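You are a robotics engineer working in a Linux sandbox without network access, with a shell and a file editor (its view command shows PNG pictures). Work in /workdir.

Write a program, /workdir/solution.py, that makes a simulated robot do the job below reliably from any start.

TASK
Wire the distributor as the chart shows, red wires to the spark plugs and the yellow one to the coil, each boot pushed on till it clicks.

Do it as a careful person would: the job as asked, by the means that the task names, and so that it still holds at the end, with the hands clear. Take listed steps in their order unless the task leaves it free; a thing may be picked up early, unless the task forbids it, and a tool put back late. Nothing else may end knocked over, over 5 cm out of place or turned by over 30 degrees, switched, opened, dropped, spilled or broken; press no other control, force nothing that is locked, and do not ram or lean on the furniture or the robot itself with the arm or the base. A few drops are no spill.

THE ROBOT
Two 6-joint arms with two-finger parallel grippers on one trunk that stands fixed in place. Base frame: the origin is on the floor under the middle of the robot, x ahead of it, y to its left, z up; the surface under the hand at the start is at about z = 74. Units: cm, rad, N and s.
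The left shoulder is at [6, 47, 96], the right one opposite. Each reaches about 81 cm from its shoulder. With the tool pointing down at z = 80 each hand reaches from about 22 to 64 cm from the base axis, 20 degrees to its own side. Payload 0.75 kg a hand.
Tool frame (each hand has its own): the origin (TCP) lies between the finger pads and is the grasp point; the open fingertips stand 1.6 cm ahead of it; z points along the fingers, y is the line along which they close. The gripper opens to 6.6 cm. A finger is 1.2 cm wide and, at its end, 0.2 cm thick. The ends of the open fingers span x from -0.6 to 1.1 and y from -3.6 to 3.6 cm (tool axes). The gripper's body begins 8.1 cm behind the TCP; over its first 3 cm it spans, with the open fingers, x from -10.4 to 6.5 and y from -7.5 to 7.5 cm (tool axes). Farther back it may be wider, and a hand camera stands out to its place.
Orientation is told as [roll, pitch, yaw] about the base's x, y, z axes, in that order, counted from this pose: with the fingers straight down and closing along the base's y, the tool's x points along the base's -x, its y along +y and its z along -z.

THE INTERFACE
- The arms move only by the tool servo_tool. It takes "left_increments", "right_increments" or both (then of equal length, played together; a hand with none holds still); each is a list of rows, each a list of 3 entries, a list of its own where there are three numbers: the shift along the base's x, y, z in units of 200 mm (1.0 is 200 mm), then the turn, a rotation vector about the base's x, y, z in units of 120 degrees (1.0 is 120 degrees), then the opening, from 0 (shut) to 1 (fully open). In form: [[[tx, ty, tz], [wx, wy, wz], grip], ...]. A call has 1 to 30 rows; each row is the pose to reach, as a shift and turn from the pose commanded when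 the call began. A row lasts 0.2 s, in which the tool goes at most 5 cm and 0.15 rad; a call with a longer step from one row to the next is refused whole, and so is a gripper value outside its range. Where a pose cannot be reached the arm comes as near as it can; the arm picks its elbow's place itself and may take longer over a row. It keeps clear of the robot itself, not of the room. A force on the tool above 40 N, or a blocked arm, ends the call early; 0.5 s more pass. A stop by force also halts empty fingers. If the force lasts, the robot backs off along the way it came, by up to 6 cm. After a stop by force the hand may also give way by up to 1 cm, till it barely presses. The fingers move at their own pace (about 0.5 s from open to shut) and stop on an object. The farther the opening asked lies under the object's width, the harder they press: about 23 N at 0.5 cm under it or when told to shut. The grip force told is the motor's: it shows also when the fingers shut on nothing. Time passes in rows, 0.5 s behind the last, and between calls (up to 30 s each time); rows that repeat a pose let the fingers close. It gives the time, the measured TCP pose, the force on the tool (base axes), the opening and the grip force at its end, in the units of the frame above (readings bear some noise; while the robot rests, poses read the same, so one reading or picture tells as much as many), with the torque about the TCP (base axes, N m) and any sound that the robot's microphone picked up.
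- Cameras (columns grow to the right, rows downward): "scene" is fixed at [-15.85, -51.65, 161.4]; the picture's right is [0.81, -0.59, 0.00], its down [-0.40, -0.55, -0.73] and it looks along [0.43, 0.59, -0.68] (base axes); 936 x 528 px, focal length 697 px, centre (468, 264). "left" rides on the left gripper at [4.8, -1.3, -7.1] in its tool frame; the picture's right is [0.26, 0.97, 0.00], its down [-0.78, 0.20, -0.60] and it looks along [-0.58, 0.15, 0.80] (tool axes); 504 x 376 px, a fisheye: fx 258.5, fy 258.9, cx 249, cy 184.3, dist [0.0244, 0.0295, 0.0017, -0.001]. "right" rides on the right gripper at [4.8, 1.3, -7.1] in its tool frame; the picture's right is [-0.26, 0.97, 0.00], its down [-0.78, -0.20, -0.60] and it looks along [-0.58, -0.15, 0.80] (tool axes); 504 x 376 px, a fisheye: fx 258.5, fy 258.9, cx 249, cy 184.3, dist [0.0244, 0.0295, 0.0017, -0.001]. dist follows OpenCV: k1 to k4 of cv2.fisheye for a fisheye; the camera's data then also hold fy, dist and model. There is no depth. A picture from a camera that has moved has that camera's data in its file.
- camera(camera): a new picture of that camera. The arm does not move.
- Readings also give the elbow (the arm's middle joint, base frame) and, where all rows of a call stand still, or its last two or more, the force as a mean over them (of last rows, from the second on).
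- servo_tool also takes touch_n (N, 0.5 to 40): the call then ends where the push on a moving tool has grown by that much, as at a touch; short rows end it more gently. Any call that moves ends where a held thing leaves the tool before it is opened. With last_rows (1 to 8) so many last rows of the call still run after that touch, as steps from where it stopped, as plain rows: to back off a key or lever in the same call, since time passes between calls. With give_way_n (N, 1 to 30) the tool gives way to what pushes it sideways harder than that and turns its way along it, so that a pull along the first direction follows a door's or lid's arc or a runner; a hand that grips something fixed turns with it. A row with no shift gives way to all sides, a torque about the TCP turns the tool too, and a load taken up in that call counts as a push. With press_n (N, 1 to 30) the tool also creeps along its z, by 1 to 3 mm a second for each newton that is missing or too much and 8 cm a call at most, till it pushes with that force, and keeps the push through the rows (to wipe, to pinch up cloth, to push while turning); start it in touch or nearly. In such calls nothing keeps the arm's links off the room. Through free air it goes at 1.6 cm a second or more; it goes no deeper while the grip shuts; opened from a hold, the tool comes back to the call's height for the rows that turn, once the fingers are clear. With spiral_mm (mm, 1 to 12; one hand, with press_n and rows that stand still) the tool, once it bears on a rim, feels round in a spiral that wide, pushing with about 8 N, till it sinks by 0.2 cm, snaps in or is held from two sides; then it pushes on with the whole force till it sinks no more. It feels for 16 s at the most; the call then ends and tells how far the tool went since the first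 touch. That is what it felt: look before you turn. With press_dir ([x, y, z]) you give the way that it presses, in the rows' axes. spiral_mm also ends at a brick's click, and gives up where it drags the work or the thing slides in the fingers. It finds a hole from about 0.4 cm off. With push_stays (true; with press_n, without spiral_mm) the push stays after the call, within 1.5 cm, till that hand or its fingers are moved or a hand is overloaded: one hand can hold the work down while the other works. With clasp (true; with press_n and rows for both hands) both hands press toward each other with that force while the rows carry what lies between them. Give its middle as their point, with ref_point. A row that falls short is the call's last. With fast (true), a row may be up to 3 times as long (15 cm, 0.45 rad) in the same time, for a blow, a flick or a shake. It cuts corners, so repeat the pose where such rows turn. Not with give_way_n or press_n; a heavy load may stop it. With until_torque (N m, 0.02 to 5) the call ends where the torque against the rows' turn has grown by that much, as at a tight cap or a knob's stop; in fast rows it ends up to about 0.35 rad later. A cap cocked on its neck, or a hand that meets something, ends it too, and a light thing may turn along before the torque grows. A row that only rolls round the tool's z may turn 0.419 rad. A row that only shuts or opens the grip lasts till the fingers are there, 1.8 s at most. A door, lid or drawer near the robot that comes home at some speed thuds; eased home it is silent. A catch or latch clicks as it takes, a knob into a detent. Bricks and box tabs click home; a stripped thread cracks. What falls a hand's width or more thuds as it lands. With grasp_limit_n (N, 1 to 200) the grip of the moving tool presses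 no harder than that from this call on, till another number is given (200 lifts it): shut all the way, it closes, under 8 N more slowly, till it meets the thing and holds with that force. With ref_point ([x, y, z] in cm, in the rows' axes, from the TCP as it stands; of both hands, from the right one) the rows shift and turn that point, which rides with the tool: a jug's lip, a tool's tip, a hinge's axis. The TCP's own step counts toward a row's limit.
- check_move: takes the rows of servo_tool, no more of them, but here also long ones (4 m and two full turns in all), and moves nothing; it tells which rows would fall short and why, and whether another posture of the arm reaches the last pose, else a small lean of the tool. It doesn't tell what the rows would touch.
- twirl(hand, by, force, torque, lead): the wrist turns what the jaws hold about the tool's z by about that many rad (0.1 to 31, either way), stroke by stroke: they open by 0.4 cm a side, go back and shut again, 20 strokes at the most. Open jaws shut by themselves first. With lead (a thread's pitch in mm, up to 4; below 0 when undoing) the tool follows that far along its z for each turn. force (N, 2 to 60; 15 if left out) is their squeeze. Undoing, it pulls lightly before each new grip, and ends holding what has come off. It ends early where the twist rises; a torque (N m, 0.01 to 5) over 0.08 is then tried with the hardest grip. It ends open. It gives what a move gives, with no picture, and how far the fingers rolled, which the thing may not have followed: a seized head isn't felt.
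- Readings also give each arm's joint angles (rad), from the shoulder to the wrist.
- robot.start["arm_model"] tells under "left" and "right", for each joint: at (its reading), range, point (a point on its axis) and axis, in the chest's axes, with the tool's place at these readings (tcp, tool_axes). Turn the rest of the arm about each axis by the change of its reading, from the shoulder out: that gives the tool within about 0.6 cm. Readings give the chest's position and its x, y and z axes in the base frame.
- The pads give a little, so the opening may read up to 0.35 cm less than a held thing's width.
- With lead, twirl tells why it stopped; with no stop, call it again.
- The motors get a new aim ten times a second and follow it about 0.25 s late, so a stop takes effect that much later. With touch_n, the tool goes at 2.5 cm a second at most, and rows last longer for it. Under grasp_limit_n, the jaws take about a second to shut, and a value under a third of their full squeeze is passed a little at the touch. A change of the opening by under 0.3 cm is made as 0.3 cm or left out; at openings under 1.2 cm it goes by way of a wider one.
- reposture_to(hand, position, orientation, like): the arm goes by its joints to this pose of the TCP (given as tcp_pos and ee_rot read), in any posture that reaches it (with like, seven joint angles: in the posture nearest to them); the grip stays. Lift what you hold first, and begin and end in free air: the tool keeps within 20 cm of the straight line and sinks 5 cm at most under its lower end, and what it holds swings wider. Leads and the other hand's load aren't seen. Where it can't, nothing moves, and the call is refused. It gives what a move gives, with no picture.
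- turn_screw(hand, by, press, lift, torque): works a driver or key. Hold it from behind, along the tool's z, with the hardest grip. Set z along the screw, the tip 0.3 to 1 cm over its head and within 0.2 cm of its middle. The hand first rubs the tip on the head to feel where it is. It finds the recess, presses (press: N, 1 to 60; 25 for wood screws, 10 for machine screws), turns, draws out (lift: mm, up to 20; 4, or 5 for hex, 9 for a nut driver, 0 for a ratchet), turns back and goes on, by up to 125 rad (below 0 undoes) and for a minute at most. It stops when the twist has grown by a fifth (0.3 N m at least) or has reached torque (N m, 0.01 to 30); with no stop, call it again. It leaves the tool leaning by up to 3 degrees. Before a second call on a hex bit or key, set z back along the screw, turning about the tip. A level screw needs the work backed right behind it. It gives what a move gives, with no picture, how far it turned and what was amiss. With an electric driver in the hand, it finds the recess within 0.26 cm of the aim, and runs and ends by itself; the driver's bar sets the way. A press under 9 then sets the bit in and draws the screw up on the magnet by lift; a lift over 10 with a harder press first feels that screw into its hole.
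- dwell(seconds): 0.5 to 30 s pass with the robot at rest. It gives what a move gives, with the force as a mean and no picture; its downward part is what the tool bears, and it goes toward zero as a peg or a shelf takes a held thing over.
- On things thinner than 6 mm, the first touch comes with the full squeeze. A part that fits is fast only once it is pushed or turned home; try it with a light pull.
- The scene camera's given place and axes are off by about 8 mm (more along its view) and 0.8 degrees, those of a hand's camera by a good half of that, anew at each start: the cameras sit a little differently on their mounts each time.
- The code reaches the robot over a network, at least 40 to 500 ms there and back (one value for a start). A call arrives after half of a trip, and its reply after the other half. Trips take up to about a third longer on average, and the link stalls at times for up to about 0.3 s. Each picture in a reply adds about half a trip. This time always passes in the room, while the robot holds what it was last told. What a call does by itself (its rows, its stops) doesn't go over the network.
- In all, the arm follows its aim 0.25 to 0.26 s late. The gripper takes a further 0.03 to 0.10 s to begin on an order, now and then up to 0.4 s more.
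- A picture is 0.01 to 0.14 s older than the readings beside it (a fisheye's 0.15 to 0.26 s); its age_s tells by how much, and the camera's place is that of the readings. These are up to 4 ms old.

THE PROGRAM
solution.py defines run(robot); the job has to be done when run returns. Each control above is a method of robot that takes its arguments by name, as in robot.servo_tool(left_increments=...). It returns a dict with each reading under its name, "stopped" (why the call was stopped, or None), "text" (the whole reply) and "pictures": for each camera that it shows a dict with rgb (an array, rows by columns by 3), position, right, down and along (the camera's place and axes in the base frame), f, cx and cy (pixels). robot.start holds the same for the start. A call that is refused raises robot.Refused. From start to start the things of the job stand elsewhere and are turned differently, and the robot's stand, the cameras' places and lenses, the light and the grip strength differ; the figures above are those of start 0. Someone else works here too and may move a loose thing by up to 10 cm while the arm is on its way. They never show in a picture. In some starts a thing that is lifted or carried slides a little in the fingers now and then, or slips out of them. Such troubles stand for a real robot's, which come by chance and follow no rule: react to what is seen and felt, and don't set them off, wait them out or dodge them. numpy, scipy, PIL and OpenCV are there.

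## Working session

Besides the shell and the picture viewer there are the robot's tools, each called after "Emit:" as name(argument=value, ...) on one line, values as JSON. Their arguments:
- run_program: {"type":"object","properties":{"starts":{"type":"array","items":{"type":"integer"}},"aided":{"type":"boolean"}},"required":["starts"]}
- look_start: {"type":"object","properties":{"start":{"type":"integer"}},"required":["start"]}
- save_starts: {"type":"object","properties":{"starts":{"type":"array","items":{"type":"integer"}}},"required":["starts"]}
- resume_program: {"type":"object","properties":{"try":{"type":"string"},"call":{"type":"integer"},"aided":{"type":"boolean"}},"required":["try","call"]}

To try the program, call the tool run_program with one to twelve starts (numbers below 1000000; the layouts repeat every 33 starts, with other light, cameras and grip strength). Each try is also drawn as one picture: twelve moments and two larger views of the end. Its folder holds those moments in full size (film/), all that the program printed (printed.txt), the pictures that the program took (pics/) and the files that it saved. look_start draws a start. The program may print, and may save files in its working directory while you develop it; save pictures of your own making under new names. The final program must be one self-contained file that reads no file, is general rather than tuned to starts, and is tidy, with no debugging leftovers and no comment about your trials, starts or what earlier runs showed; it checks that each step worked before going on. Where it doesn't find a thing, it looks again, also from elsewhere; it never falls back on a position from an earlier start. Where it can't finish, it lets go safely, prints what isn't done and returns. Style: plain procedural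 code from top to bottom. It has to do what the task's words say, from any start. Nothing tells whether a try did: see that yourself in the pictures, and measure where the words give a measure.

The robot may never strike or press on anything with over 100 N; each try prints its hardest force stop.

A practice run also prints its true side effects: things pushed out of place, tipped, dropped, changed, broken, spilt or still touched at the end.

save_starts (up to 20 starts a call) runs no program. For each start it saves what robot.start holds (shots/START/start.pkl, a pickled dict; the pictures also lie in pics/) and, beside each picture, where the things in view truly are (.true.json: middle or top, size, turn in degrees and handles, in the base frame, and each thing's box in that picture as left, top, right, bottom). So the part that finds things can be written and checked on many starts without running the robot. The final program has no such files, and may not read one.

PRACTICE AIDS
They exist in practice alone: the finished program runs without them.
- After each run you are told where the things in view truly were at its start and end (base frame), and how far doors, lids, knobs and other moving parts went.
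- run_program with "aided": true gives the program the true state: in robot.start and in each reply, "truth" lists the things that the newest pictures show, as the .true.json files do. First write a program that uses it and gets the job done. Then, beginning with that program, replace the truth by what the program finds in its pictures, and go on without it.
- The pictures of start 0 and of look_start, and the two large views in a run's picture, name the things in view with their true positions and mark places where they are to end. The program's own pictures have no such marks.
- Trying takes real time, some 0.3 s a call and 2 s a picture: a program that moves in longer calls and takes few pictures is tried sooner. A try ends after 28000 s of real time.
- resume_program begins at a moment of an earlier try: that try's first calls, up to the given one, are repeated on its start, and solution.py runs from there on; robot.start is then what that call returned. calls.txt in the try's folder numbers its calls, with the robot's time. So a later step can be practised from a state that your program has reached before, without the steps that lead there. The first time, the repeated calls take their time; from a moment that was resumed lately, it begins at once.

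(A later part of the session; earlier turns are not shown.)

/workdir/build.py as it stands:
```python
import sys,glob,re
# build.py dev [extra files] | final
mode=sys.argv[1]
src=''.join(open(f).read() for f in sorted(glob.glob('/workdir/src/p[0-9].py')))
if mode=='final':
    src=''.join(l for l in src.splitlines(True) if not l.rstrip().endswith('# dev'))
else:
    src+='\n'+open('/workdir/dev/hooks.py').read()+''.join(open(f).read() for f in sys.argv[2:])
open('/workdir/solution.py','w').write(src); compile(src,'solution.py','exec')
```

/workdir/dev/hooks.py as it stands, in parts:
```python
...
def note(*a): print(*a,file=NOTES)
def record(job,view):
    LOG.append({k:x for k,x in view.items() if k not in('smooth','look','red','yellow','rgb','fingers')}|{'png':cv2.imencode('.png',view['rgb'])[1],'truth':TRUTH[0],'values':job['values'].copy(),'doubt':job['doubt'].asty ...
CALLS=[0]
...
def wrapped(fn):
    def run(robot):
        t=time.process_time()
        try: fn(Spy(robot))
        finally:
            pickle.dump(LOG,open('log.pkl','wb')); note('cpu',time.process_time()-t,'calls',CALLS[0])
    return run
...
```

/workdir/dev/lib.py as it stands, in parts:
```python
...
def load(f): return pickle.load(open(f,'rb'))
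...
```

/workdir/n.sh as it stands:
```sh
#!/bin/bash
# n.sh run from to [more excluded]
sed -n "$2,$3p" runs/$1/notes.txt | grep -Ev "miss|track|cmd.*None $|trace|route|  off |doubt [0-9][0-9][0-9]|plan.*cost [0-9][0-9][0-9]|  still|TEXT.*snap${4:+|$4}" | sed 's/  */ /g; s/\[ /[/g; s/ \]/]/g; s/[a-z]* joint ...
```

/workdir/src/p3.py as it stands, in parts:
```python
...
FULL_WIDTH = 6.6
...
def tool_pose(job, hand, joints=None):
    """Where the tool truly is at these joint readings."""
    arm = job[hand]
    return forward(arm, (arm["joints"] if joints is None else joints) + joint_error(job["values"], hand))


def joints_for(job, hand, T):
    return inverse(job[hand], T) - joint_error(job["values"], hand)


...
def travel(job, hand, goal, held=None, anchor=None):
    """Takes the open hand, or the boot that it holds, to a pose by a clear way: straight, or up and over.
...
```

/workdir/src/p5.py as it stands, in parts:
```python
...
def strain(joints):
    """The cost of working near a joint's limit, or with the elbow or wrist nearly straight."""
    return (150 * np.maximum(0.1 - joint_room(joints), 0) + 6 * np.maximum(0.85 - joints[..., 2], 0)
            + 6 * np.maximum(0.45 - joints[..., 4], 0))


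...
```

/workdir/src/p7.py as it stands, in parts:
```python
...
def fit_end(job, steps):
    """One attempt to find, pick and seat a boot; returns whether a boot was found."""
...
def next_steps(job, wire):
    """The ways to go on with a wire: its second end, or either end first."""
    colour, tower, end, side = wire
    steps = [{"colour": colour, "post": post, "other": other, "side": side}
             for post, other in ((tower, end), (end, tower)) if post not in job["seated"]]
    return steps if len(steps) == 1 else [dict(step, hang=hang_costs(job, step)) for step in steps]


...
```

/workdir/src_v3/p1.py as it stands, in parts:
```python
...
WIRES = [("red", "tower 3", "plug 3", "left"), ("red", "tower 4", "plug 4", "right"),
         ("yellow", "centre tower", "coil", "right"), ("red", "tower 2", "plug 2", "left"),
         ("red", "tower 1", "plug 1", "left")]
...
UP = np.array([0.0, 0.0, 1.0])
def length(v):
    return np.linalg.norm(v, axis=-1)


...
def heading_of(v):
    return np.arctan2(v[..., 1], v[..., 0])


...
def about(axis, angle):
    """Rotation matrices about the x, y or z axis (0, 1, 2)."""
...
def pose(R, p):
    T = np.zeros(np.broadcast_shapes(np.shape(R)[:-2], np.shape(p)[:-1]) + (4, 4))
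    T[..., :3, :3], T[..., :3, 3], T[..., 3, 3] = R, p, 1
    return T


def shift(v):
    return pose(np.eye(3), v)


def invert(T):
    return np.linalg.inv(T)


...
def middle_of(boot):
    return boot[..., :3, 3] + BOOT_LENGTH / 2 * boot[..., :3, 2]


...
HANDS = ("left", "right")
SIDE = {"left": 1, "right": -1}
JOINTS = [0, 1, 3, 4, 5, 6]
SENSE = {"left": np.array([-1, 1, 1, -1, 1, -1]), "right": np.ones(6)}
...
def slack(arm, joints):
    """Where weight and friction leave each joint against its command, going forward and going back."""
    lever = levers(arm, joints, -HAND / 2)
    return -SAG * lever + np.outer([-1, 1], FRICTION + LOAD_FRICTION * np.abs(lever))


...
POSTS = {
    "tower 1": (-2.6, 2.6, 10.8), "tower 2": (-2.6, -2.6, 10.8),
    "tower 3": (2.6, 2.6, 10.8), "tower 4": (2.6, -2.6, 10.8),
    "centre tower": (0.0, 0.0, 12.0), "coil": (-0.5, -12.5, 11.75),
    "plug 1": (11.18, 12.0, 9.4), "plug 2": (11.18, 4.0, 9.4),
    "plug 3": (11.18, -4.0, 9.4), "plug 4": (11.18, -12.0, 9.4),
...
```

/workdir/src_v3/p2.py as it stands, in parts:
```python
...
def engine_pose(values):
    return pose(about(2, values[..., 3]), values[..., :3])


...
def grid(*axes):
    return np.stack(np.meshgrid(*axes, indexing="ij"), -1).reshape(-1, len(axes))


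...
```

View /workdir/tmp_f.png

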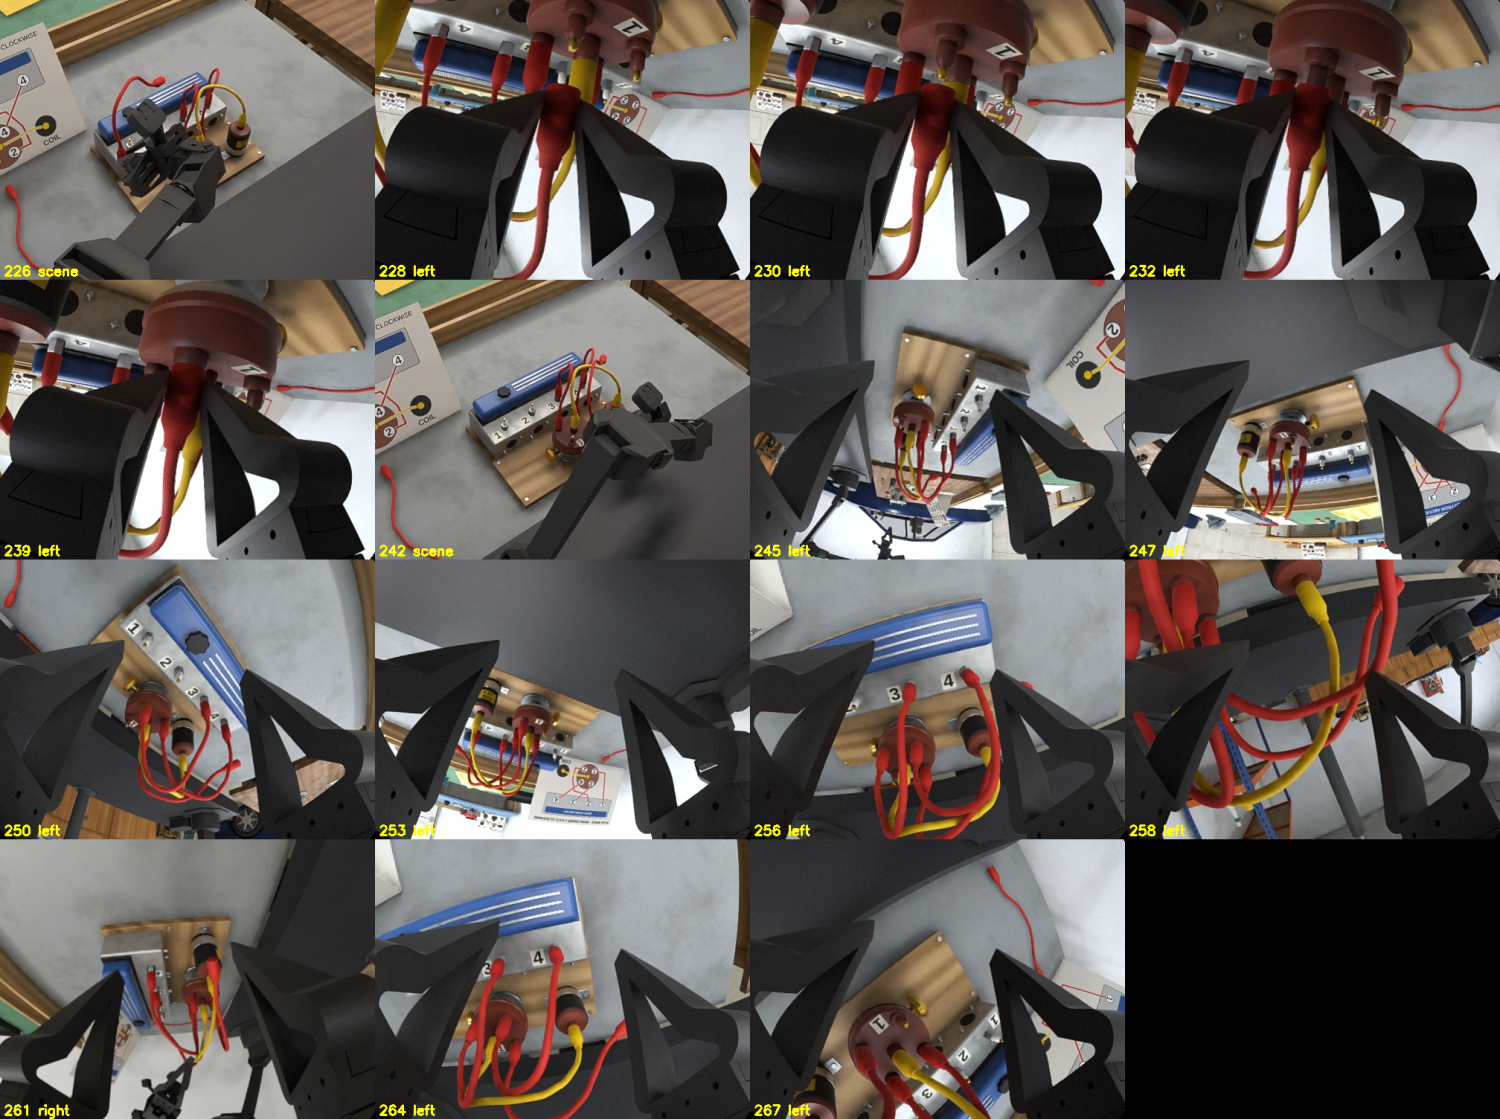

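```bash
cd /workdir && cat dev/x18.py; sed -n 216,228p runs/020_start7/calls.txt; grep -n "" runs/020_start7/notes.txt | sed -n 755,780p | cut -c1-200; sed -n 284,296p runs/020_start11/calls.txt
```

```text
def free_end(job,boot):
    r=job['robot'].camera(camera='scene'); T=r['truth']; T=T['things'] if isinstance(T,dict) else T
    B=[np.array(t['centre']) for t in T if 'boot' in t['name'] and 'booster' not in t['name'] and t['centre'][2]>76.5]
    m=middle_of(boot); B=[b-m for b in B if length(b-m)>6]
    return '(none)' if not B else '%4.0f r%2.0f z%3.0f'%(np.degrees(heading_of(B[0])),length(B[0][:2]),B[0][2])
def wire_up(job):
    for hand in HANDS: follow(job, hand, inverse(job[hand], rest_pose(hand)), 1.0)
    find_engine(job)
    for hand in HANDS: calibrate_arm(job, hand)
    job["failed"], job["shunned"], job["lost"]=[],[],[]
    for colour,post,other,hand in (("red","tower 2","plug 2","left"),("yellow","centre tower","coil","right")):
        step={"colour": colour, "post": post, "other": other, "hand": hand}
        hand,boot=choose_boot(job,step); held=pick(job,hand,boot,step)
        if held is None: continue
        origin=tool_pose(job,hand)
        tr=trace_cable(laid_down(boot)[0],28); note('EXP',colour,'boot',boot['state'],'held',held[:3,0])
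        spot=np.array([36,18*SIDE[hand]+8,103.])
        # hand on the robot's side of the boot
        T0=pose(np.eye(3),spot); back=-(T0@invert(held))[:3,2]; spin=wrap(np.pi-.3*SIDE[hand]-heading_of(back))
        note('EXP spin %.0f'%np.degrees(spin))
        def at(phi,tilt): return pose(Rotation.from_rotvec(tilt*level(np.array(phi+np.pi/2))).as_matrix()@about(2,spin),spot)@invert(held)
        travel(job,hand,at(0,.4),held,other)
        for phi in (0,90,45,0,-45,-90):
            for tilt in (.2,.55):
                slide(job,hand,at(np.radians(phi),tilt),.7); job['robot'].dwell(seconds=1.5)
                note('EXP phi',phi,'tilt',tilt,free_end(job,tool_pose(job,hand)@held))
            slide(job,hand,at(0,0),.7); s=[free_end(job,tool_pose(job,hand)@held)]
            for w in (2,6,20):
                job['robot'].dwell(seconds=w); s.append(free_end(job,tool_pose(job,hand)@held))
            note('EXP     upright',' | '.join(s))
        travel(job, hand, shift(0.6 * UP) @ origin, held, other); let_go(job,hand)
def run(robot):
    wire_up(new_job(robot))
run=wrapped(run)
216 518.0 s servo_tool
217 518.5 s camera
218 520.5 s servo_tool
219 523.3 s servo_tool
220 523.8 s camera
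221 525.8 s servo_tool
222 526.2 s camera
223 533.5 s servo_tool
224 534.9 s servo_tool
225 538.1 s dwell
226 538.5 s camera
227 543.6 s servo_tool
228 544.1 s camera
755:  cmd left 2 t 525.8 F [6.0, 1.6, 6.2] w 1.66 None 
756:  still None
757:  held mouth [ 1.08 -0.03  1.82] axis [-0.82  0.03 -0.58] fit 0.98 w 1.66 world [20.34 46.36 74.89  0.95  0.3   0.01] TRUE [20.8, 46.1, 74.9] y-73 t90
758:  seat tower 2 spin 90 cost 8.0 [-1.4   0.42  1.83  0.92  1.32 -2.21] cable 6.7
759:  route [0 0 0] cost 51 cable lack 0.0
760:  cmd left 30 t 533.5 F [7.2, -7.8, -1.5] w 1.66 None 
761:  cmd left 2 t 534.9 F [6.1, -6.9, -0.9] w 1.66 None 
762:   miss [ 0.03  0.09 -0.16] mrad [ 2.  3.  5.  3. -2. -5.] moved [-1264.  -969.    19.  1113.   488. -1724.] at [-1.17 -0.57  2.49  0.95  1.33 -1.82]
763:track scene blur 0.7 [297] [725] chi2 0.0
764:  route [0 4 1] cost 132 cable lack 2.3
765:  cmd left 19 t 543.6 F [-0.1, -1.5, 4.4] w 1.66 None 
766:   miss [ 0.05  0.01 -0.05] mrad [-0.  4. -1.  4.  3. -3.] moved [-229.  974. -665.  -32.   -9. -377.] at [-1.4   0.41  1.83  0.92  1.32 -2.2 ]
767:track left blur 3.0 [364] [789] chi2 0.6
768:  still 0.77
769:  held mouth [ 1.09 -0.03  1.82] axis [-0.82  0.02 -0.57] fit 0.77 w 1.66 world [28.81 12.69 91.05  0.   -0.01  1.  ] TRUE [29.0, 12.4, 91.1] y-68 t1
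770:  over [0.07 0.02 4.16] lean [ 0.   -0.01]
771:  cmd left 6 t 546.7 F [0.4, -2.0, 4.3] w 1.66 None 
772:   miss [0.04 0.03 0.02] mrad [ 1. -4.  6.  4. -7.  0.] moved [ -1.  29.  17.  10. -34. -50.] at [-1.4   0.44  1.84  0.93  1.29 -2.25]
773:track left blur 1.6 [333] [744] chi2 0.6
774:  still 0.84
775:  held mouth [ 1.09 -0.04  1.81] axis [-0.82  0.02 -0.57] fit 0.84 w 1.66 world [28.74 12.7  89.41  0.    0.    1.  ] TRUE [29.0, 12.4, 89.4] y-68 t1
776:  over [ 0.04 -0.    2.56] lean [0. 0.]
777:  cmd left 5 t 549.5 F [-0.5, 5.0, 4.0] w 1.66 None 
778:   miss [ 0.01 -0.04 -0.06] mrad [-0.  1.  0.  2. -3. -4.] moved [ -1.  34.  -0.   4. -12. -31.] at [-1.4   0.47  1.85  0.94  1.27 -2.28]
779:track left blur 1.5 [318] [682] chi2 0.4
780:  still 0.9
284 528.0 s servo_tool
285 530.3 s servo_tool
286 530.4 s camera
287 531.7 s servo_tool
288 531.7 s camera
289 538.4 s servo_tool
290 539.1 s servo_tool
291 541.7 s dwell
292 541.8 s camera
293 545.7 s servo_tool
294 545.7 s camera
295 547.7 s servo_tool
296 547.8 s camera
```

```bash
cd /workdir && cat > dev/resume.py <<'EOF'
def resumed(robot):
    import json
    name,call,code=json.load(open('/workdir/resume.json'))
    e=[e for e in pickle.load(open('/workdir/runs/%s/log.pkl'%name,'rb')) if e['call']<=call][-1]
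    CALLS[0]=call
    r=robot.dwell(seconds=0.5)
    job={'robot':robot,'values':e['values'].copy(),'doubt':e['doubt'].astype(float),'seated':dict(e['seated']),'pops':0,'failed':[],'shunned':[],'lost':[]}
    for h in HANDS:
        j=SENSE[h]*np.array(r[h+'_joint angles'])[JOINTS]
        arm={'shoulder':e['shoulder'][h],'mount':e['mount'][h],'joints':j,'seen at':j,'width':r[h+'_width']}
        arm['grip']=0 if 1.2<arm['width']<2 else min(1,arm['width']/FULL_WIDTH)
        arm['aim']=e['aim'][h] if 'aim' in e and e['call']==call else j-slack(arm,j).mean(0)
        job[h]=arm
    exec(code,globals(),{'job':job,'e':e})
def free_end(job,boot):
    r=job['robot'].camera(camera='scene'); T=r['truth']; T=T['things'] if isinstance(T,dict) else T
    B=[np.array(t['centre']) for t in T if 'boot' in t['name'] and 'booster' not in t['name'] and t['centre'][2]>76.5 and t['tilt']>10]
    m=middle_of(boot); B=[b-m for b in B if length(b-m)>6]
    return '(none)' if not B else '%4.0f r%2.0f z%3.0f'%(np.degrees(heading_of(B[0])),length(B[0][:2]),B[0][2])
run=wrapped(resumed)
EOF
sed -i "s/'call':CALLS\[0\],/'call':CALLS[0],'aim':{h:job[h]['aim'] for h in HANDS},/" dev/hooks.py
cat > rs.sh <<'EOF'
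#!/bin/bash
# rs.sh run call code [extra files]
python -c "import json,sys; json.dump([sys.argv[1],int(sys.argv[2]),sys.argv[3]],open('/workdir/resume.json','w'))" "$1" "$2" "$3"
shift 3; python build.py dev dev/resume.py "$@"
EOF
chmod +x rs.sh
cat > dev/x21.py <<'EOF'
def watch(job,hand,held,n):
    out=[]
    for k in range(n):
        out.append(free_end(job,tool_pose(job,hand)@held)); job['robot'].dwell(seconds=0.5)
    note('EXP',' | '.join(out))
_travel=travel
def stand_upright(job, hand, held, step, spin):
    origin=tool_pose(job,hand)
    spots = grid([0, 6], SIDE[hand] * np.array([22, 28, 16]), [16, 12]) + np.multiply(POSTS[step["post"]], [1, 0, 1])
    for lean in (0,0.3,0.55):
        tools = engine_pose(job["values"]) @ pose(about(2, spin)@about(1,np.array(lean)), spots) @ invert(held)
        cost = strain(joints_for(job, hand, tools)) + 0.1 * np.arange(len(spots))
        j0,j1=job[hand]['joints'],joints_for(job,hand,tools[cost.argmin()])
        P=tool_pose(job,hand,np.linspace(j0,j1,8))@held
        note('EXP lean',lean,'strain %.1f'%cost.min(),j1,'axis path',' '.join('%.0f/%.0f'%(np.degrees(heading_of(p[:3,2])),np.degrees(np.arccos(p[2,2]))) for p in P))
        travel(job, hand, tools[cost.argmin()], held)
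        watch(job,hand,held,8)
        travel(job,hand,shift(.6*UP)@origin,held)
        job['robot'].dwell(seconds=2)
    raise SystemExit
def go(job,k):
    try: fit_end(job,next_steps(job,WIRES[k]))
    except SystemExit: pass
EOF
./rs.sh 020_start7 211 "go(job,3)" dev/x21.py
```

```text
(no output)
```

Emit:
resume_program(try="020_start7", call=211, aided=true)

```text
start 7: the program ran to its end; ended at 637 s after 73 calls; force stops 0; side effects: ign wire3 a is still touched; picture: runs/021_start7/film.png
truly, at the start (base frame, cm): red plug wire middle [35.1, 40.8, 74.4]; red boot middle [20.5, 37.0, 74.9], turned -84.0 degrees; red boot middle [50.2, 39.9, 74.9], turned -84.0 degrees; red plug wire middle [35.4, 48.8, 74.4]; red boot middle [20.6, 45.8, 74.9], turned -88.0 degrees; red boot middle [50.4, 47.0, 74.9], turned -88.0 degrees; red plug wire middle [37.0, 57.2, 74.4]; red boot middle [22.2, 54.6, 74.9], turned -89.0 degrees; red boot middle [52.0, 55.1, 74.9], turned -89.0 degrees; red plug wire middle [37.6, -12.0, 74.4]; red boot middle [22.7, -9.7, 74.9], turned -90.0 degrees; red boot middle [52.5, -9.5, 74.9], turned -90.0 degrees; yellow coil wire middle [37.6, -19.5, 74.4]; yellow boot middle [22.5, -18.7, 74.9], turned -84.0 degrees; yellow boot middle [52.1, -15.5, 74.9], turned -84.0 degrees; float middle [40.0, -77.5, 75.4], turned -90.0 degrees
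truly, at the end (base frame, cm): red plug wire middle [38.0, 13.8, 94.5]; red boot middle [42.8, 11.0, 85.5], turned -50.0 degrees; red boot middle [34.1, 17.6, 86.9], turned 98.0 degrees; red plug wire middle [35.4, 48.8, 74.4]; red boot middle [20.6, 45.8, 74.9], turned -88.0 degrees; red plug wire middle [37.2, 56.5, 74.5]; red boot middle [22.2, 54.7, 75.4], turned -88.0 degrees; red boot middle [52.1, 53.8, 74.9], turned -91.0 degrees; red plug wire middle [38.5, 7.1, 94.4]; red boot middle [34.1, 12.4, 86.9], turned -77.0 degrees; red boot middle [42.7, 3.0, 85.5], turned 109.0 degrees; yellow coil wire middle [33.4, 9.7, 95.6]; yellow boot middle [31.5, 15.0, 88.1], turned -25.0 degrees; yellow boot middle [31.0, 2.5, 87.9], turned 115.0 degrees; booster middle [30.5, -77.5, 75.8], turned -20.0 degrees
```

```bash
cd /workdir && grep "EXP\|  seat" runs/021_start7/notes.txt | sed 's/  */ /g'
```

```text
 seat tower 2 spin 80 cost 7.6 [-1.4 0.33 1.97 1.01 1.17 -2.19] cable 6.5
EXP lean 0 strain 0.0 [-1.14 -0.71 2.55 0.95 1.19 -1.65] axis path 2/89 -5/82 -11/73 -19/62 -26/49 -35/34 -44/18 108/0
EXP 46 r24 z -4 | 74 r24 z -6 | 75 r24 z -6 | 80 r26 z -2 | 85 r25 z -3 | 84 r25 z -3 | 84 r25 z -3 | 84 r25 z -3
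EXP lean 0.3 strain 0.0 [-0.91 -0.87 2.58 0.76 0.93 -1.55] axis path 2/89 -2/79 -6/68 -10/54 -13/40 -9/25 20/13 80/17
EXP 79 r24 z-10 | 77 r24 z-10 | 78 r24 z-10 | 78 r24 z-10 | 78 r24 z-10 | 80 r26 z -7 | 82 r25 z -8 | 83 r25 z -8
EXP lean 0.55 strain 0.0 [-0.58 -0.97 2.62 0.36 0.67 -1.23] axis path 1/88 1/76 1/63 2/50 8/37 24/27 56/24 80/32
EXP 78 r24 z-13 | 77 r24 z-12 | 77 r24 z-12 | 77 r24 z-12 | 77 r24 z-12 | 77 r24 z-12 | 77 r25 z-12 | 77 r24 z-12
```

```bash
cd /workdir && ./n.sh 020_start2 786 990 "push|over|option" | awk '!/plan/ || ++n%1==0' | cut -c1-150 | grep -v "plan.*cost [4-9][0-9]\." | tail -42; echo; ./n.sh 020_start15 351 600 "push|option|plan|again" | cut -c1-140 | tail -52
```

```text
=== step ['tower 2', 'plug 2'] call 229
 plan right [33.4 -11.26 74.27 0.99 0.1 -0.13] cost 36.2 slant 55 depth 1.0 skew -27 roll 290 gap 0.08
 plan right [34.15 -14.53 78.84 0.68 -0.4 0.62] cost 17.6 slant 47 depth 1.0 roll 30 gap 0.45
 moved? [(([33.51, -11.39, 75.05, 0.92, 0.08, 0.11]), 30), (([33.65, -11.37, 75.19, 0.89, 0.08, -0.05]), 41)] TRUE [33.5, -11.2, 74.9] y-86 t90
=== step ['tower 2', 'plug 2'] call 240
 plan left [52.44 34.99 81.03 -0.77 0.39 0.51] cost 8.2 slant 40 depth 1.0 roll 80 gap 1.25
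 plan left [52.44 34.99 81.03 -0.77 0.39 0.51] cost 8.5 slant 40 depth 0.3 roll 260 gap 1.10
 plan left [52.44 34.99 81.03 -0.77 0.39 0.51] cost 8.2 slant 40 depth 1.0 roll 80 gap 1.25
 moved? [] TRUE [55.4, 30.4, 74.9] y-85 t90
=== step ['tower 2', 'plug 2'] call 248
 plan left [53.19 33.8 79.52 -0.8 0.34 0.49] cost 17.6 slant 47 depth 1.0 roll 40 gap 0.21
 plan left [53.19 33.8 79.52 -0.8 0.34 0.49] cost 12.2 slant 40 depth 1.0 roll 280 gap 2.07
 plan right [33.54 -11.85 75.35 0.94 -0.17 0.28] cost 34.4 slant 55 depth 1.0 skew -27 roll 290 gap 0.13
 plan left [53.19 33.8 79.52 -0.8 0.34 0.49] cost 12.1 slant 40 depth 1.0 roll 280 gap 2.07
 again [55.13 30.85 75.44 -0.89 0.2 0.17] surprise 14.3 fit 0.91 lying 7.5 TRUE [55.4, 30.4, 74.9] y-85 t90
 again [55.14 30.2 75.32 -0.96 -0.02 0.1] surprise 9.0 fit 0.95 lying 3.1 TRUE [55.4, 30.4, 74.9] y-85 t90
 again [55.32 30.11 75.21 -0.98 -0.04 0.11] surprise 1.1 fit 0.92 lying 2.7 TRUE [55.4, 30.4, 74.9] y-85 t90
 again [55.28 30.08 75.14 -0.99 -0.04 0.1] surprise 0.2 fit 0.91 lying 2.0 TRUE [55.4, 30.4, 74.9] y-85 t90
 again [55.3 30.06 75.13 -0.99 -0.04 0.11] surprise 0.0 fit 0.94 lying 2.1 TRUE [55.4, 30.4, 74.9] y-85 t90
 TEXT 272   stopped in row 3 (left hand): the force on the tool passed its limit at 45 N
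 cmd left 4 t 609.1 F [3.5, -1.5, 0.7] w 3.35 stopped in row 3 (left hand): the force on the tool passed its limit at 45 N
 again [55.26 30.07 75.13 -1. -0.04 0.1] surprise 0.1 fit 0.94 lying 1.8 TRUE [55.4, 30.4, 74.9] y-85 t90
=== step ['tower 2', 'plug 2'] call 275
 plan left [47.77 3.6 88.34 -0.19 0.51 0.84] cost 9.0 slant 55 depth 1.0 roll 60 gap 0.15
 plan left [47.77 3.6 88.34 -0.19 0.51 0.84] cost 27.1 slant 40 depth 1.0 roll 50 gap 0.44
 plan right [47.77 3.6 88.34 -0.19 0.51 0.84] cost 9.4 slant 47 depth 1.0 roll 50 gap 0.44
 plan right [33.49 -11.74 75.23 0.95 -0.16 0.28] cost 34.7 slant 55 depth 1.0 skew -27 roll 290 gap 0.13
 plan right [47.77 3.6 88.34 -0.19 0.51 0.84] cost 9.4 slant 47 depth 1.0 roll 50 gap 0.44
 moved? [(([45.22, 4.59, 95.29, 1.02, 1.32, -0.85]), 1798), (([45.62, 4.49, 94.41, 1.1 , 1.58, -0.72]), 1574), (([49.78, 8.83, 87.54, -0.14, 0. , 0.34
=== step ['tower 2', 'plug 2'] call 287

=== step ['tower 4', 'plug 4'] call 103
 held mouth [1.52 -0.03 1.89] axis [-0.82 0.02 -0.57] fit 0.95 w 1.68 world [62.66 39.31 74.83 -0.96 -0.27 -0.] TRUE [62.6, 39.6, 75.0] y-75
 seat tower 4 spin 300 cost 11.5 [-1.18 0.94 0.85 0.98 1.3 -1.66] cable 4.2
 held mouth [1.5 0.01 1.91] axis [-0.83 -0. -0.56] fit 0.88 w 1.68 world [43.73 -3.06 91.33 0.01 -0.02 1.] TRUE [43.8, -3.0, 91.4] y105 t2
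 over [-0.37 -0.35 4.51] lean [0.01 -0.02]
 held mouth [1.49 0.01 1.91] axis [-0.83 -0. -0.56] fit 0.95 w 1.68 world [44.02 -2.68 89.51 0. -0.01 1.] TRUE [44.1, -2.6, 89.3] y105 t1
 over [-0.08 0. 2.73] lean [-0. -0.01]
 held mouth [1.51 0.01 1.9] axis [-0.83 -0. -0.56] fit 0.95 w 1.68 world [44.26 -2.59 88.25 -0. -0. 1.] TRUE [44.4, -2.5, 88.3] y105 t1
 over [0.21 0.12 1.43] lean [-0. -0.]
 held mouth [1.59 0.03 1.61] axis [-0.92 -0.02 -0.4] fit 0.98 w 1.68 world [44.32 -2.73 87.4 0.18 -0.02 0.98] TRUE [44.4, -2.7, 87.4] y101 t
 stuck [-0.12 -0.03 0.57] bias [-0.08 -0.02 0.]
 held mouth [1.56 0.03 1.66] axis [-0.91 -0.02 -0.41] fit 0.97 w 1.72 world [44.19 -2.72 89.85 0.18 -0.02 0.98] TRUE [44.3, -2.7, 89.9] y101
 over [-0.14 0.03 3.03] lean [0.18 -0.02]
 held mouth [1.57 0.03 1.66] axis [-0.91 -0.02 -0.41] fit 0.94 w 1.72 world [43.98 -2.59 89.85 0.01 -0.01 1.] TRUE [44.1, -2.5, 89.9] y102 t
 over [-0.03 0.13 3.01] lean [0.01 -0.01]
 held mouth [1.57 0.03 1.65] axis [-0.91 -0.02 -0.41] fit 0.95 w 1.72 world [44.05 -2.71 89.39 0. -0.01 1.] TRUE [44.1, -2.7, 89.4] y102 t1
 over [0.05 -0.01 2.53] lean [0. -0.01]
 held mouth [1.57 0.03 1.66] axis [-0.91 -0.02 -0.41] fit 0.97 w 1.68 world [44.1 -2.76 88.27 -0. 0. 1.] TRUE [44.2, -2.7, 88.3] y102 t0
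 over [0.13 -0.06 1.44] lean [-0.01 0.]
 held mouth [1.56 0.04 1.65] axis [-0.92 -0.02 -0.4] fit 0.97 w 1.68 world [44.14 -2.85 87.9 -0.01 -0.03 1.] TRUE [44.2, -2.8, 87.9] y100 t2
 stuck [0.14 -0.08 1.01] bias [0.01 -0.08 0.]
 held mouth [1.56 0.04 1.65] axis [-0.92 -0.02 -0.4] fit 0.97 w 1.72 world [43.89 -2.81 90.4 0. -0.03 1.] TRUE [44.0, -2.8, 90.4] y100 t2
 over [-0.22 -0.02 3.57] lean [-0. -0.03]
 held mouth [1.57 0.03 1.64] axis [-0.92 -0.02 -0.4] fit 0.97 w 1.72 world [44.07 -2.66 89.29 0.01 0. 1.] TRUE [44.2, -2.6, 89.3] y101 t2
 over [-0.03 0.08 2.47] lean [0.01 0.]
 held mouth [1.57 0.03 1.63] axis [-0.92 -0.02 -0.39] fit 0.99 w 1.72 world [44.2 -2.76 88.16 0. 0. 1.] TRUE [44.3, -2.7, 88.2] y101 t1
 over [0.13 -0.02 1.27] lean [0. 0.]
 held mouth [1.56 0.05 1.61] axis [-0.92 -0.04 -0.39] fit 0.78 w 1.68 world [44.14 -2.83 87.86 -0.02 -0.07 1.] TRUE [44.3, -2.8, 87.9] y97 t
 stuck [0.1 0.07 1.01] bias [0.08 -0.03 0.]
=== result tower 4 False 
=== step ['tower 4', 'plug 4'] call 183
```

```bash
cd /workdir && ./n.sh 020_start18 430 600 "push|over|option" | cut -c1-140 | grep -v "plan.*cost [4-9][0-9]\." | tail -30; echo;  ./n.sh 020_start18 1033 1348 "push|over|option|again|held" | cut -c1-140 | grep -v "plan.*cost [4-9][0-9]\." | tail -14; echo; ./n.sh 020_start23 909 1100 "push|option|over" | cut -c1-140 | tail -26; sed -n 915,925p runs/020_start2/notes.txt | cut -c1-150
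```

```text
=== step ['plug 4'] call 132
 plan right [56.57 -0.78 80.78 -0.46 0.11 0.88] cost 20.6 slant 63 depth 1.0 roll 60 gap 0.63
 plan right [56.57 -0.78 80.78 -0.46 0.11 0.88] cost 20.8 slant 63 depth 1.0 roll 60 gap 0.62
 again [56.62 -1.33 81.31 -0.44 0.05 0.88] surprise 1.4 fit 0.88 lying 608.1 TRUE [57.0, -1.3, 81.2] y12 t32
 plan right [56.62 -1.33 81.31 -0.44 0.05 0.88] cost 3.7 slant 63 depth 1.0 roll 80 gap 0.12
 again [56.63 -1.24 81.34 -0.47 0.11 0.86] surprise 1.0 fit 0.96 lying 732.6 TRUE [57.0, -1.3, 81.2] y12 t32
 again [56.59 -1.29 81.34 -0.46 0.16 0.85] surprise 0.9 fit 0.89 lying 727.0 TRUE [57.0, -1.3, 81.2] y12 t32
 moved? [(([59.76, -3.73, 76.51, -0.81, -0.41, 0.26]), 892), (([59.44, -4.18, 76.6 , -0.65, -0.09, 0.21]), 884)] TRUE [57.0, -1.3, 81.2] y12
 moved? [(([59.78, -3.77, 76.54, -0.8 , -0.43, 0.27]), 881), (([59.25, -4.52, 76.73, -0.64, -0.09, 0.21]), 863)] TRUE [57.0, -1.3, 81.2] y12
 moved? [(([59.74, -3.72, 76.5 , -0.81, -0.41, 0.26]), 890), (([59.37, -4.39, 76.68, -0.63, -0.1 , 0.21]), 875)] TRUE [57.0, -1.3, 81.2] y12
 moved? [(([59.73, -3.71, 76.48, -0.82, -0.41, 0.26]), 890), (([59.37, -4.37, 76.69, -0.63, -0.09, 0.21]), 867)] TRUE [57.0, -1.3, 81.2] y12
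 TEXT 155  head pan, tilt: [0.119, 0.981] |  stopped in row 6 (right hand): the arm was blocked (hand on something outside); the commanded p
 cmd right 6 t 341.9 F [3.9, 2.5, -1.7] w 3.37 stopped in row 6 (right hand): the arm was blocked (hand on something outside); the commanded
 moved? [(([59.79, -3.97, 76.67, -0.81, -0.43, 0.27]), 887), (([59.49, -4.03, 76.49, -0.73, -0.13, 0.17]), 939)] TRUE [57.0, -1.3, 81.2] y12
=== step ['plug 4'] call 158
 plan right [56.53 -1. 81.03 -0.45 0.1 0.89] cost 17.2 slant 55 depth 1.0 roll 60 gap 0.13
 plan right [55.82 -0.28 82.41 -0.73 0.02 0.68] cost 10.1 slant 63 depth 1.0 roll 60 gap 0.34
 plan right [38.63 -4.1 84.02 -0.3 0.25 0.92] cost 1.7 slant 47 depth 0.3 roll 40 gap 0.72
 plan left [48.65 32.17 77.07 -0.6 -0.26 0.75] cost 5.2 slant 40 depth 1.0 roll 280 gap 0.78
 plan right [38.63 -4.1 84.02 -0.3 0.25 0.92] cost 1.7 slant 47 depth 0.3 roll 40 gap 0.72
 moved? [(([45.29, -9.97, 86.4 , -1.03, -0.47, 0.28]), 1406), (([44.94, -10.04, 86.14, -0.91, -0.38, 0.17]), 1443), (([44.48, -8.35, 86.01, 
=== step ['plug 4'] call 168
 plan right [37.24 -5.54 82.18 0.9 0.41 0.12] cost 3.4 slant 63 depth 0.3 roll 340 gap 0.61
 again [33.02 -12.97 74.77 0.94 0.35 -0.01] surprise 17.8 fit 0.98 lying 0.1 TRUE [33.3, -12.9, 74.9] y-70 t90
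=== step ['plug 4'] call 182
 plan right [56.72 -0.26 80.27 -0.48 0.22 0.85] cost 33.5 slant 63 depth 1.0 roll 50 gap 0.01

=== step ['tower 2'] call 334
 plan left [34.55 -1.12 96.61 -0.39 -0.36 0.85] cost 4.5 slant 47 depth 0.7 roll 220 gap 2.94
 plan right [34.55 -1.12 96.61 -0.39 -0.36 0.85] cost 4.4 slant 47 depth 0.7 roll 180 gap 2.82
 moved? [(([35.12, -0.26, 96.29, 0.03, 0.72, 0.38]), 45), (([35.16, -0.03, 96.38, -0.26, 0.52, 0.34]), 99)] TRUE [35.4, -0.2, 96.4] y-4 t68
 plan right [35.46 0.07 96.38 0.17 0.9 0.4] cost 18.8 slant 63 depth 1.0 roll 40 gap 4.54
 moved? [(([34.96, 1.69, 98.45, 0.35, 0.35, 0.03]), 527), (([33.3 , 2.41, 99.22, 0.54, 0.66, -0.23]), 806), (([33.08, 1.92, 99.04, 0.28, 0.5
 seat tower 2 spin 90 cost 28.0 [1.31 0.5 1.84 -2.17 0.52 2.43] cable 0.9
 stuck [0.3 0.11 0.94] bias [0. 0. 0.]
 stuck [0.34 0.08 1.02] bias [0. 0. 0.]
 TEXT 422  head pan, tilt: [0.119, 0.981] | heard: pop | stops so far: 1
 cmd right 1 t 810.4 F [10.6, 9.2, 20.6] w 1.55 None snap
=== result tower 2 True 
=== check 1 {'tower 3': 0.82, 'plug 3': 1.0, 'tower 4': 1.0, 'plug 4': 1.0, 'coil': 0.92, 'centre tower': 1.0, 'tower 2': 1.0, 'plug 2': 1.0
=== step ['tower 3'] call 439

 again [59.52 -19.65 74.86 -0.95 0.3 0.01] surprise 0.3 fit 0.95 lying 0.0 TRUE [59.7, -19.8, 74.9] y-108 t90
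 plan right [59.52 -19.65 74.86 -0.95 0.3 0.01] cost 14.0 slant 55 depth 1.0 skew 27 roll 70 gap 0.08
 again [59.54 -19.63 74.92 -0.95 0.3 0.02] surprise 0.1 fit 0.92 lying 0.1 TRUE [59.7, -19.8, 74.9] y-108 t90
 held mouth [1.99 0.17 1.64] axis [-0.79 -0.07 -0.61] fit 1.00 w 1.71 world [59.96 -19.66 75.44 -0.99 -0.09 0.07] TRUE [60.0, -19.8, 75.4] y
 seat tower 1 spin 70 cost 5.4 [1.43 0.86 0.96 -0.9 1.37 1.64] cable 3.2
 held mouth [1.99 0.07 1.62] axis [-0.79 -0.05 -0.61] fit 0.44 w 1.68 world [28.54 7.52 91.24 0. 0.02 1.] TRUE [28.7, 7.7, 91.1] y88 t6
 held mouth [2.48 0.47 -0.04] axis [-0.99 -0.16 -0.02] fit 0.79 w 1.68 world [28.43 7.52 89.69 0.59 -0.1 0.8] TRUE [29.0, 7.5, 89.4] y88 t6
 seat tower 1 spin 80 cost 173.2 [1.5 0.97 1.18 -1.58 1.47 2.] cable 3.7
=== result tower 1 False 
=== step ['tower 1', 'plug 1'] call 306
 plan right [63.81 -20.53 72.65 -0.94 0.32 0.14] cost 8.7 slant 55 depth 1.0 skew 14 roll 70 gap 0.14
 again [61.47 -20.9 75.32 -0.92 0.26 0.21] surprise 2.5 fit 0.96 lying 5.1 TRUE [61.6, -21.1, 75.3] y-111 t76
 plan right [61.47 -20.9 75.32 -0.92 0.26 0.21] cost 9.2 slant 55 depth 1.0 roll 70 gap 0.13
 again [61.58 -20.91 75.34 -0.92 0.25 0.25] surprise 0.7 fit 0.82 lying 9.0 TRUE [61.6, -21.1, 75.3] y-111 t76
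 again [61.61 -20.92 75.37 -0.92 0.24 0.28] surprise 0.3 fit 0.85 lying 11.7 TRUE [61.6, -21.1, 75.3] y-111 t76
 held mouth [0.98 0.02 2.31] axis [-0.71 -0.01 -0.71] fit 1.00 w 1.60 world [61.71 -20.67 75.25 -0.93 0.29 0.22] TRUE [61.7, -20.9, 75.4] y-
=== step ['tower 1', 'plug 1'] call 326
 plan right [63.09 -21.2 74.03 -0.92 0.33 0.21] cost 16.8 slant 55 depth 1.0 skew 14 roll 70 gap 0.11
 again [61.95 -21.33 75.34 -0.91 0.3 0.25] surprise 0.7 fit 0.96 lying 5.9 TRUE [62.1, -21.5, 75.3] y-114 t75
 plan right [61.95 -21.33 75.34 -0.91 0.3 0.25] cost 15.1 slant 55 depth 1.0 skew 27 roll 70 gap 0.07
 again [61.99 -21.33 75.33 -0.91 0.29 0.27] surprise 0.2 fit 0.91 lying 10.4 TRUE [62.1, -21.5, 75.3] y-114 t75
 again [61.99 -21.35 75.34 -0.91 0.29 0.28] surprise 0.1 fit 0.92 lying 11.8 TRUE [62.1, -21.5, 75.3] y-114 t75
 held mouth [0.92 0.09 2.45] axis [-0.68 -0.05 -0.73] fit 0.99 w 1.60 world [62.22 -21.45 75.31 -0.97 -0.07 0.25] TRUE [62.3, -21.7, 75.5] y
=== step ['tower 1', 'plug 1'] call 346
 plan right [34.21 -16.42 76.13 0.83 -0.42 0.36] cost 31.2 slant 47 depth 1.0 skew -27 roll 290 gap 0.11
 plan right [63.07 -21.26 73.88 -0.99 0.1 -0.02] cost 21.0 slant 55 depth 1.0 skew 14 roll 70 gap 0.08
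   miss [0.28 0.35 0.62] mrad [  7. -13.   5. -11.   5.   9.] moved [-11.  14.  -7. -34.  -8.  25.] at [-0.31  0.68  1.99 -2.78  0.39 -0.19]
  again [55.28 30.08 75.14 -0.99 -0.04  0.1 ] surprise 0.2 fit 0.91 lying 2.0 TRUE [55.4, 30.4, 74.9] y-85 t90
  off [-0.01 -0.01  0.01 -0.6   0.48  0.35]
  cmd left 4 t 607.4 F [-19.7, 15.7, 24.7] w 3.35 None 
   miss [0.42 0.4  0.7 ] mrad [ 11. -13.   1.   6.   2.  -8.] moved [-9. 15. -3. -4.  2.  4.] at [-0.31  0.68  2.   -2.8   0.4  -0.17]
  again [55.3  30.06 75.13 -0.99 -0.04  0.11] surprise 0.0 fit 0.94 lying 2.1 TRUE [55.4, 30.4, 74.9] y-85 t90
  off [-0.01 -0.01  0.01 -0.67  0.54  0.32]
   TEXT 272 left joints allow a turn about the tool's z of: [3.142, -2.793] | stops so far: 1, the hardest at 45 N | stopped in row 3 (left hand): the
  cmd left 4 t 609.1 F [3.5, -1.5, 0.7] w 3.35 stopped in row 3 (left hand): the force on the tool passed its limit at 45 N (the readings are from aft
  again [55.26 30.07 75.13 -1.   -0.04  0.1 ] surprise 0.1 fit 0.94 lying 1.8 TRUE [55.4, 30.4, 74.9] y-85 t90
  cmd left 2 t 610.7 F [-2.4, 1.7, 0.2] w 2.88 None 
```

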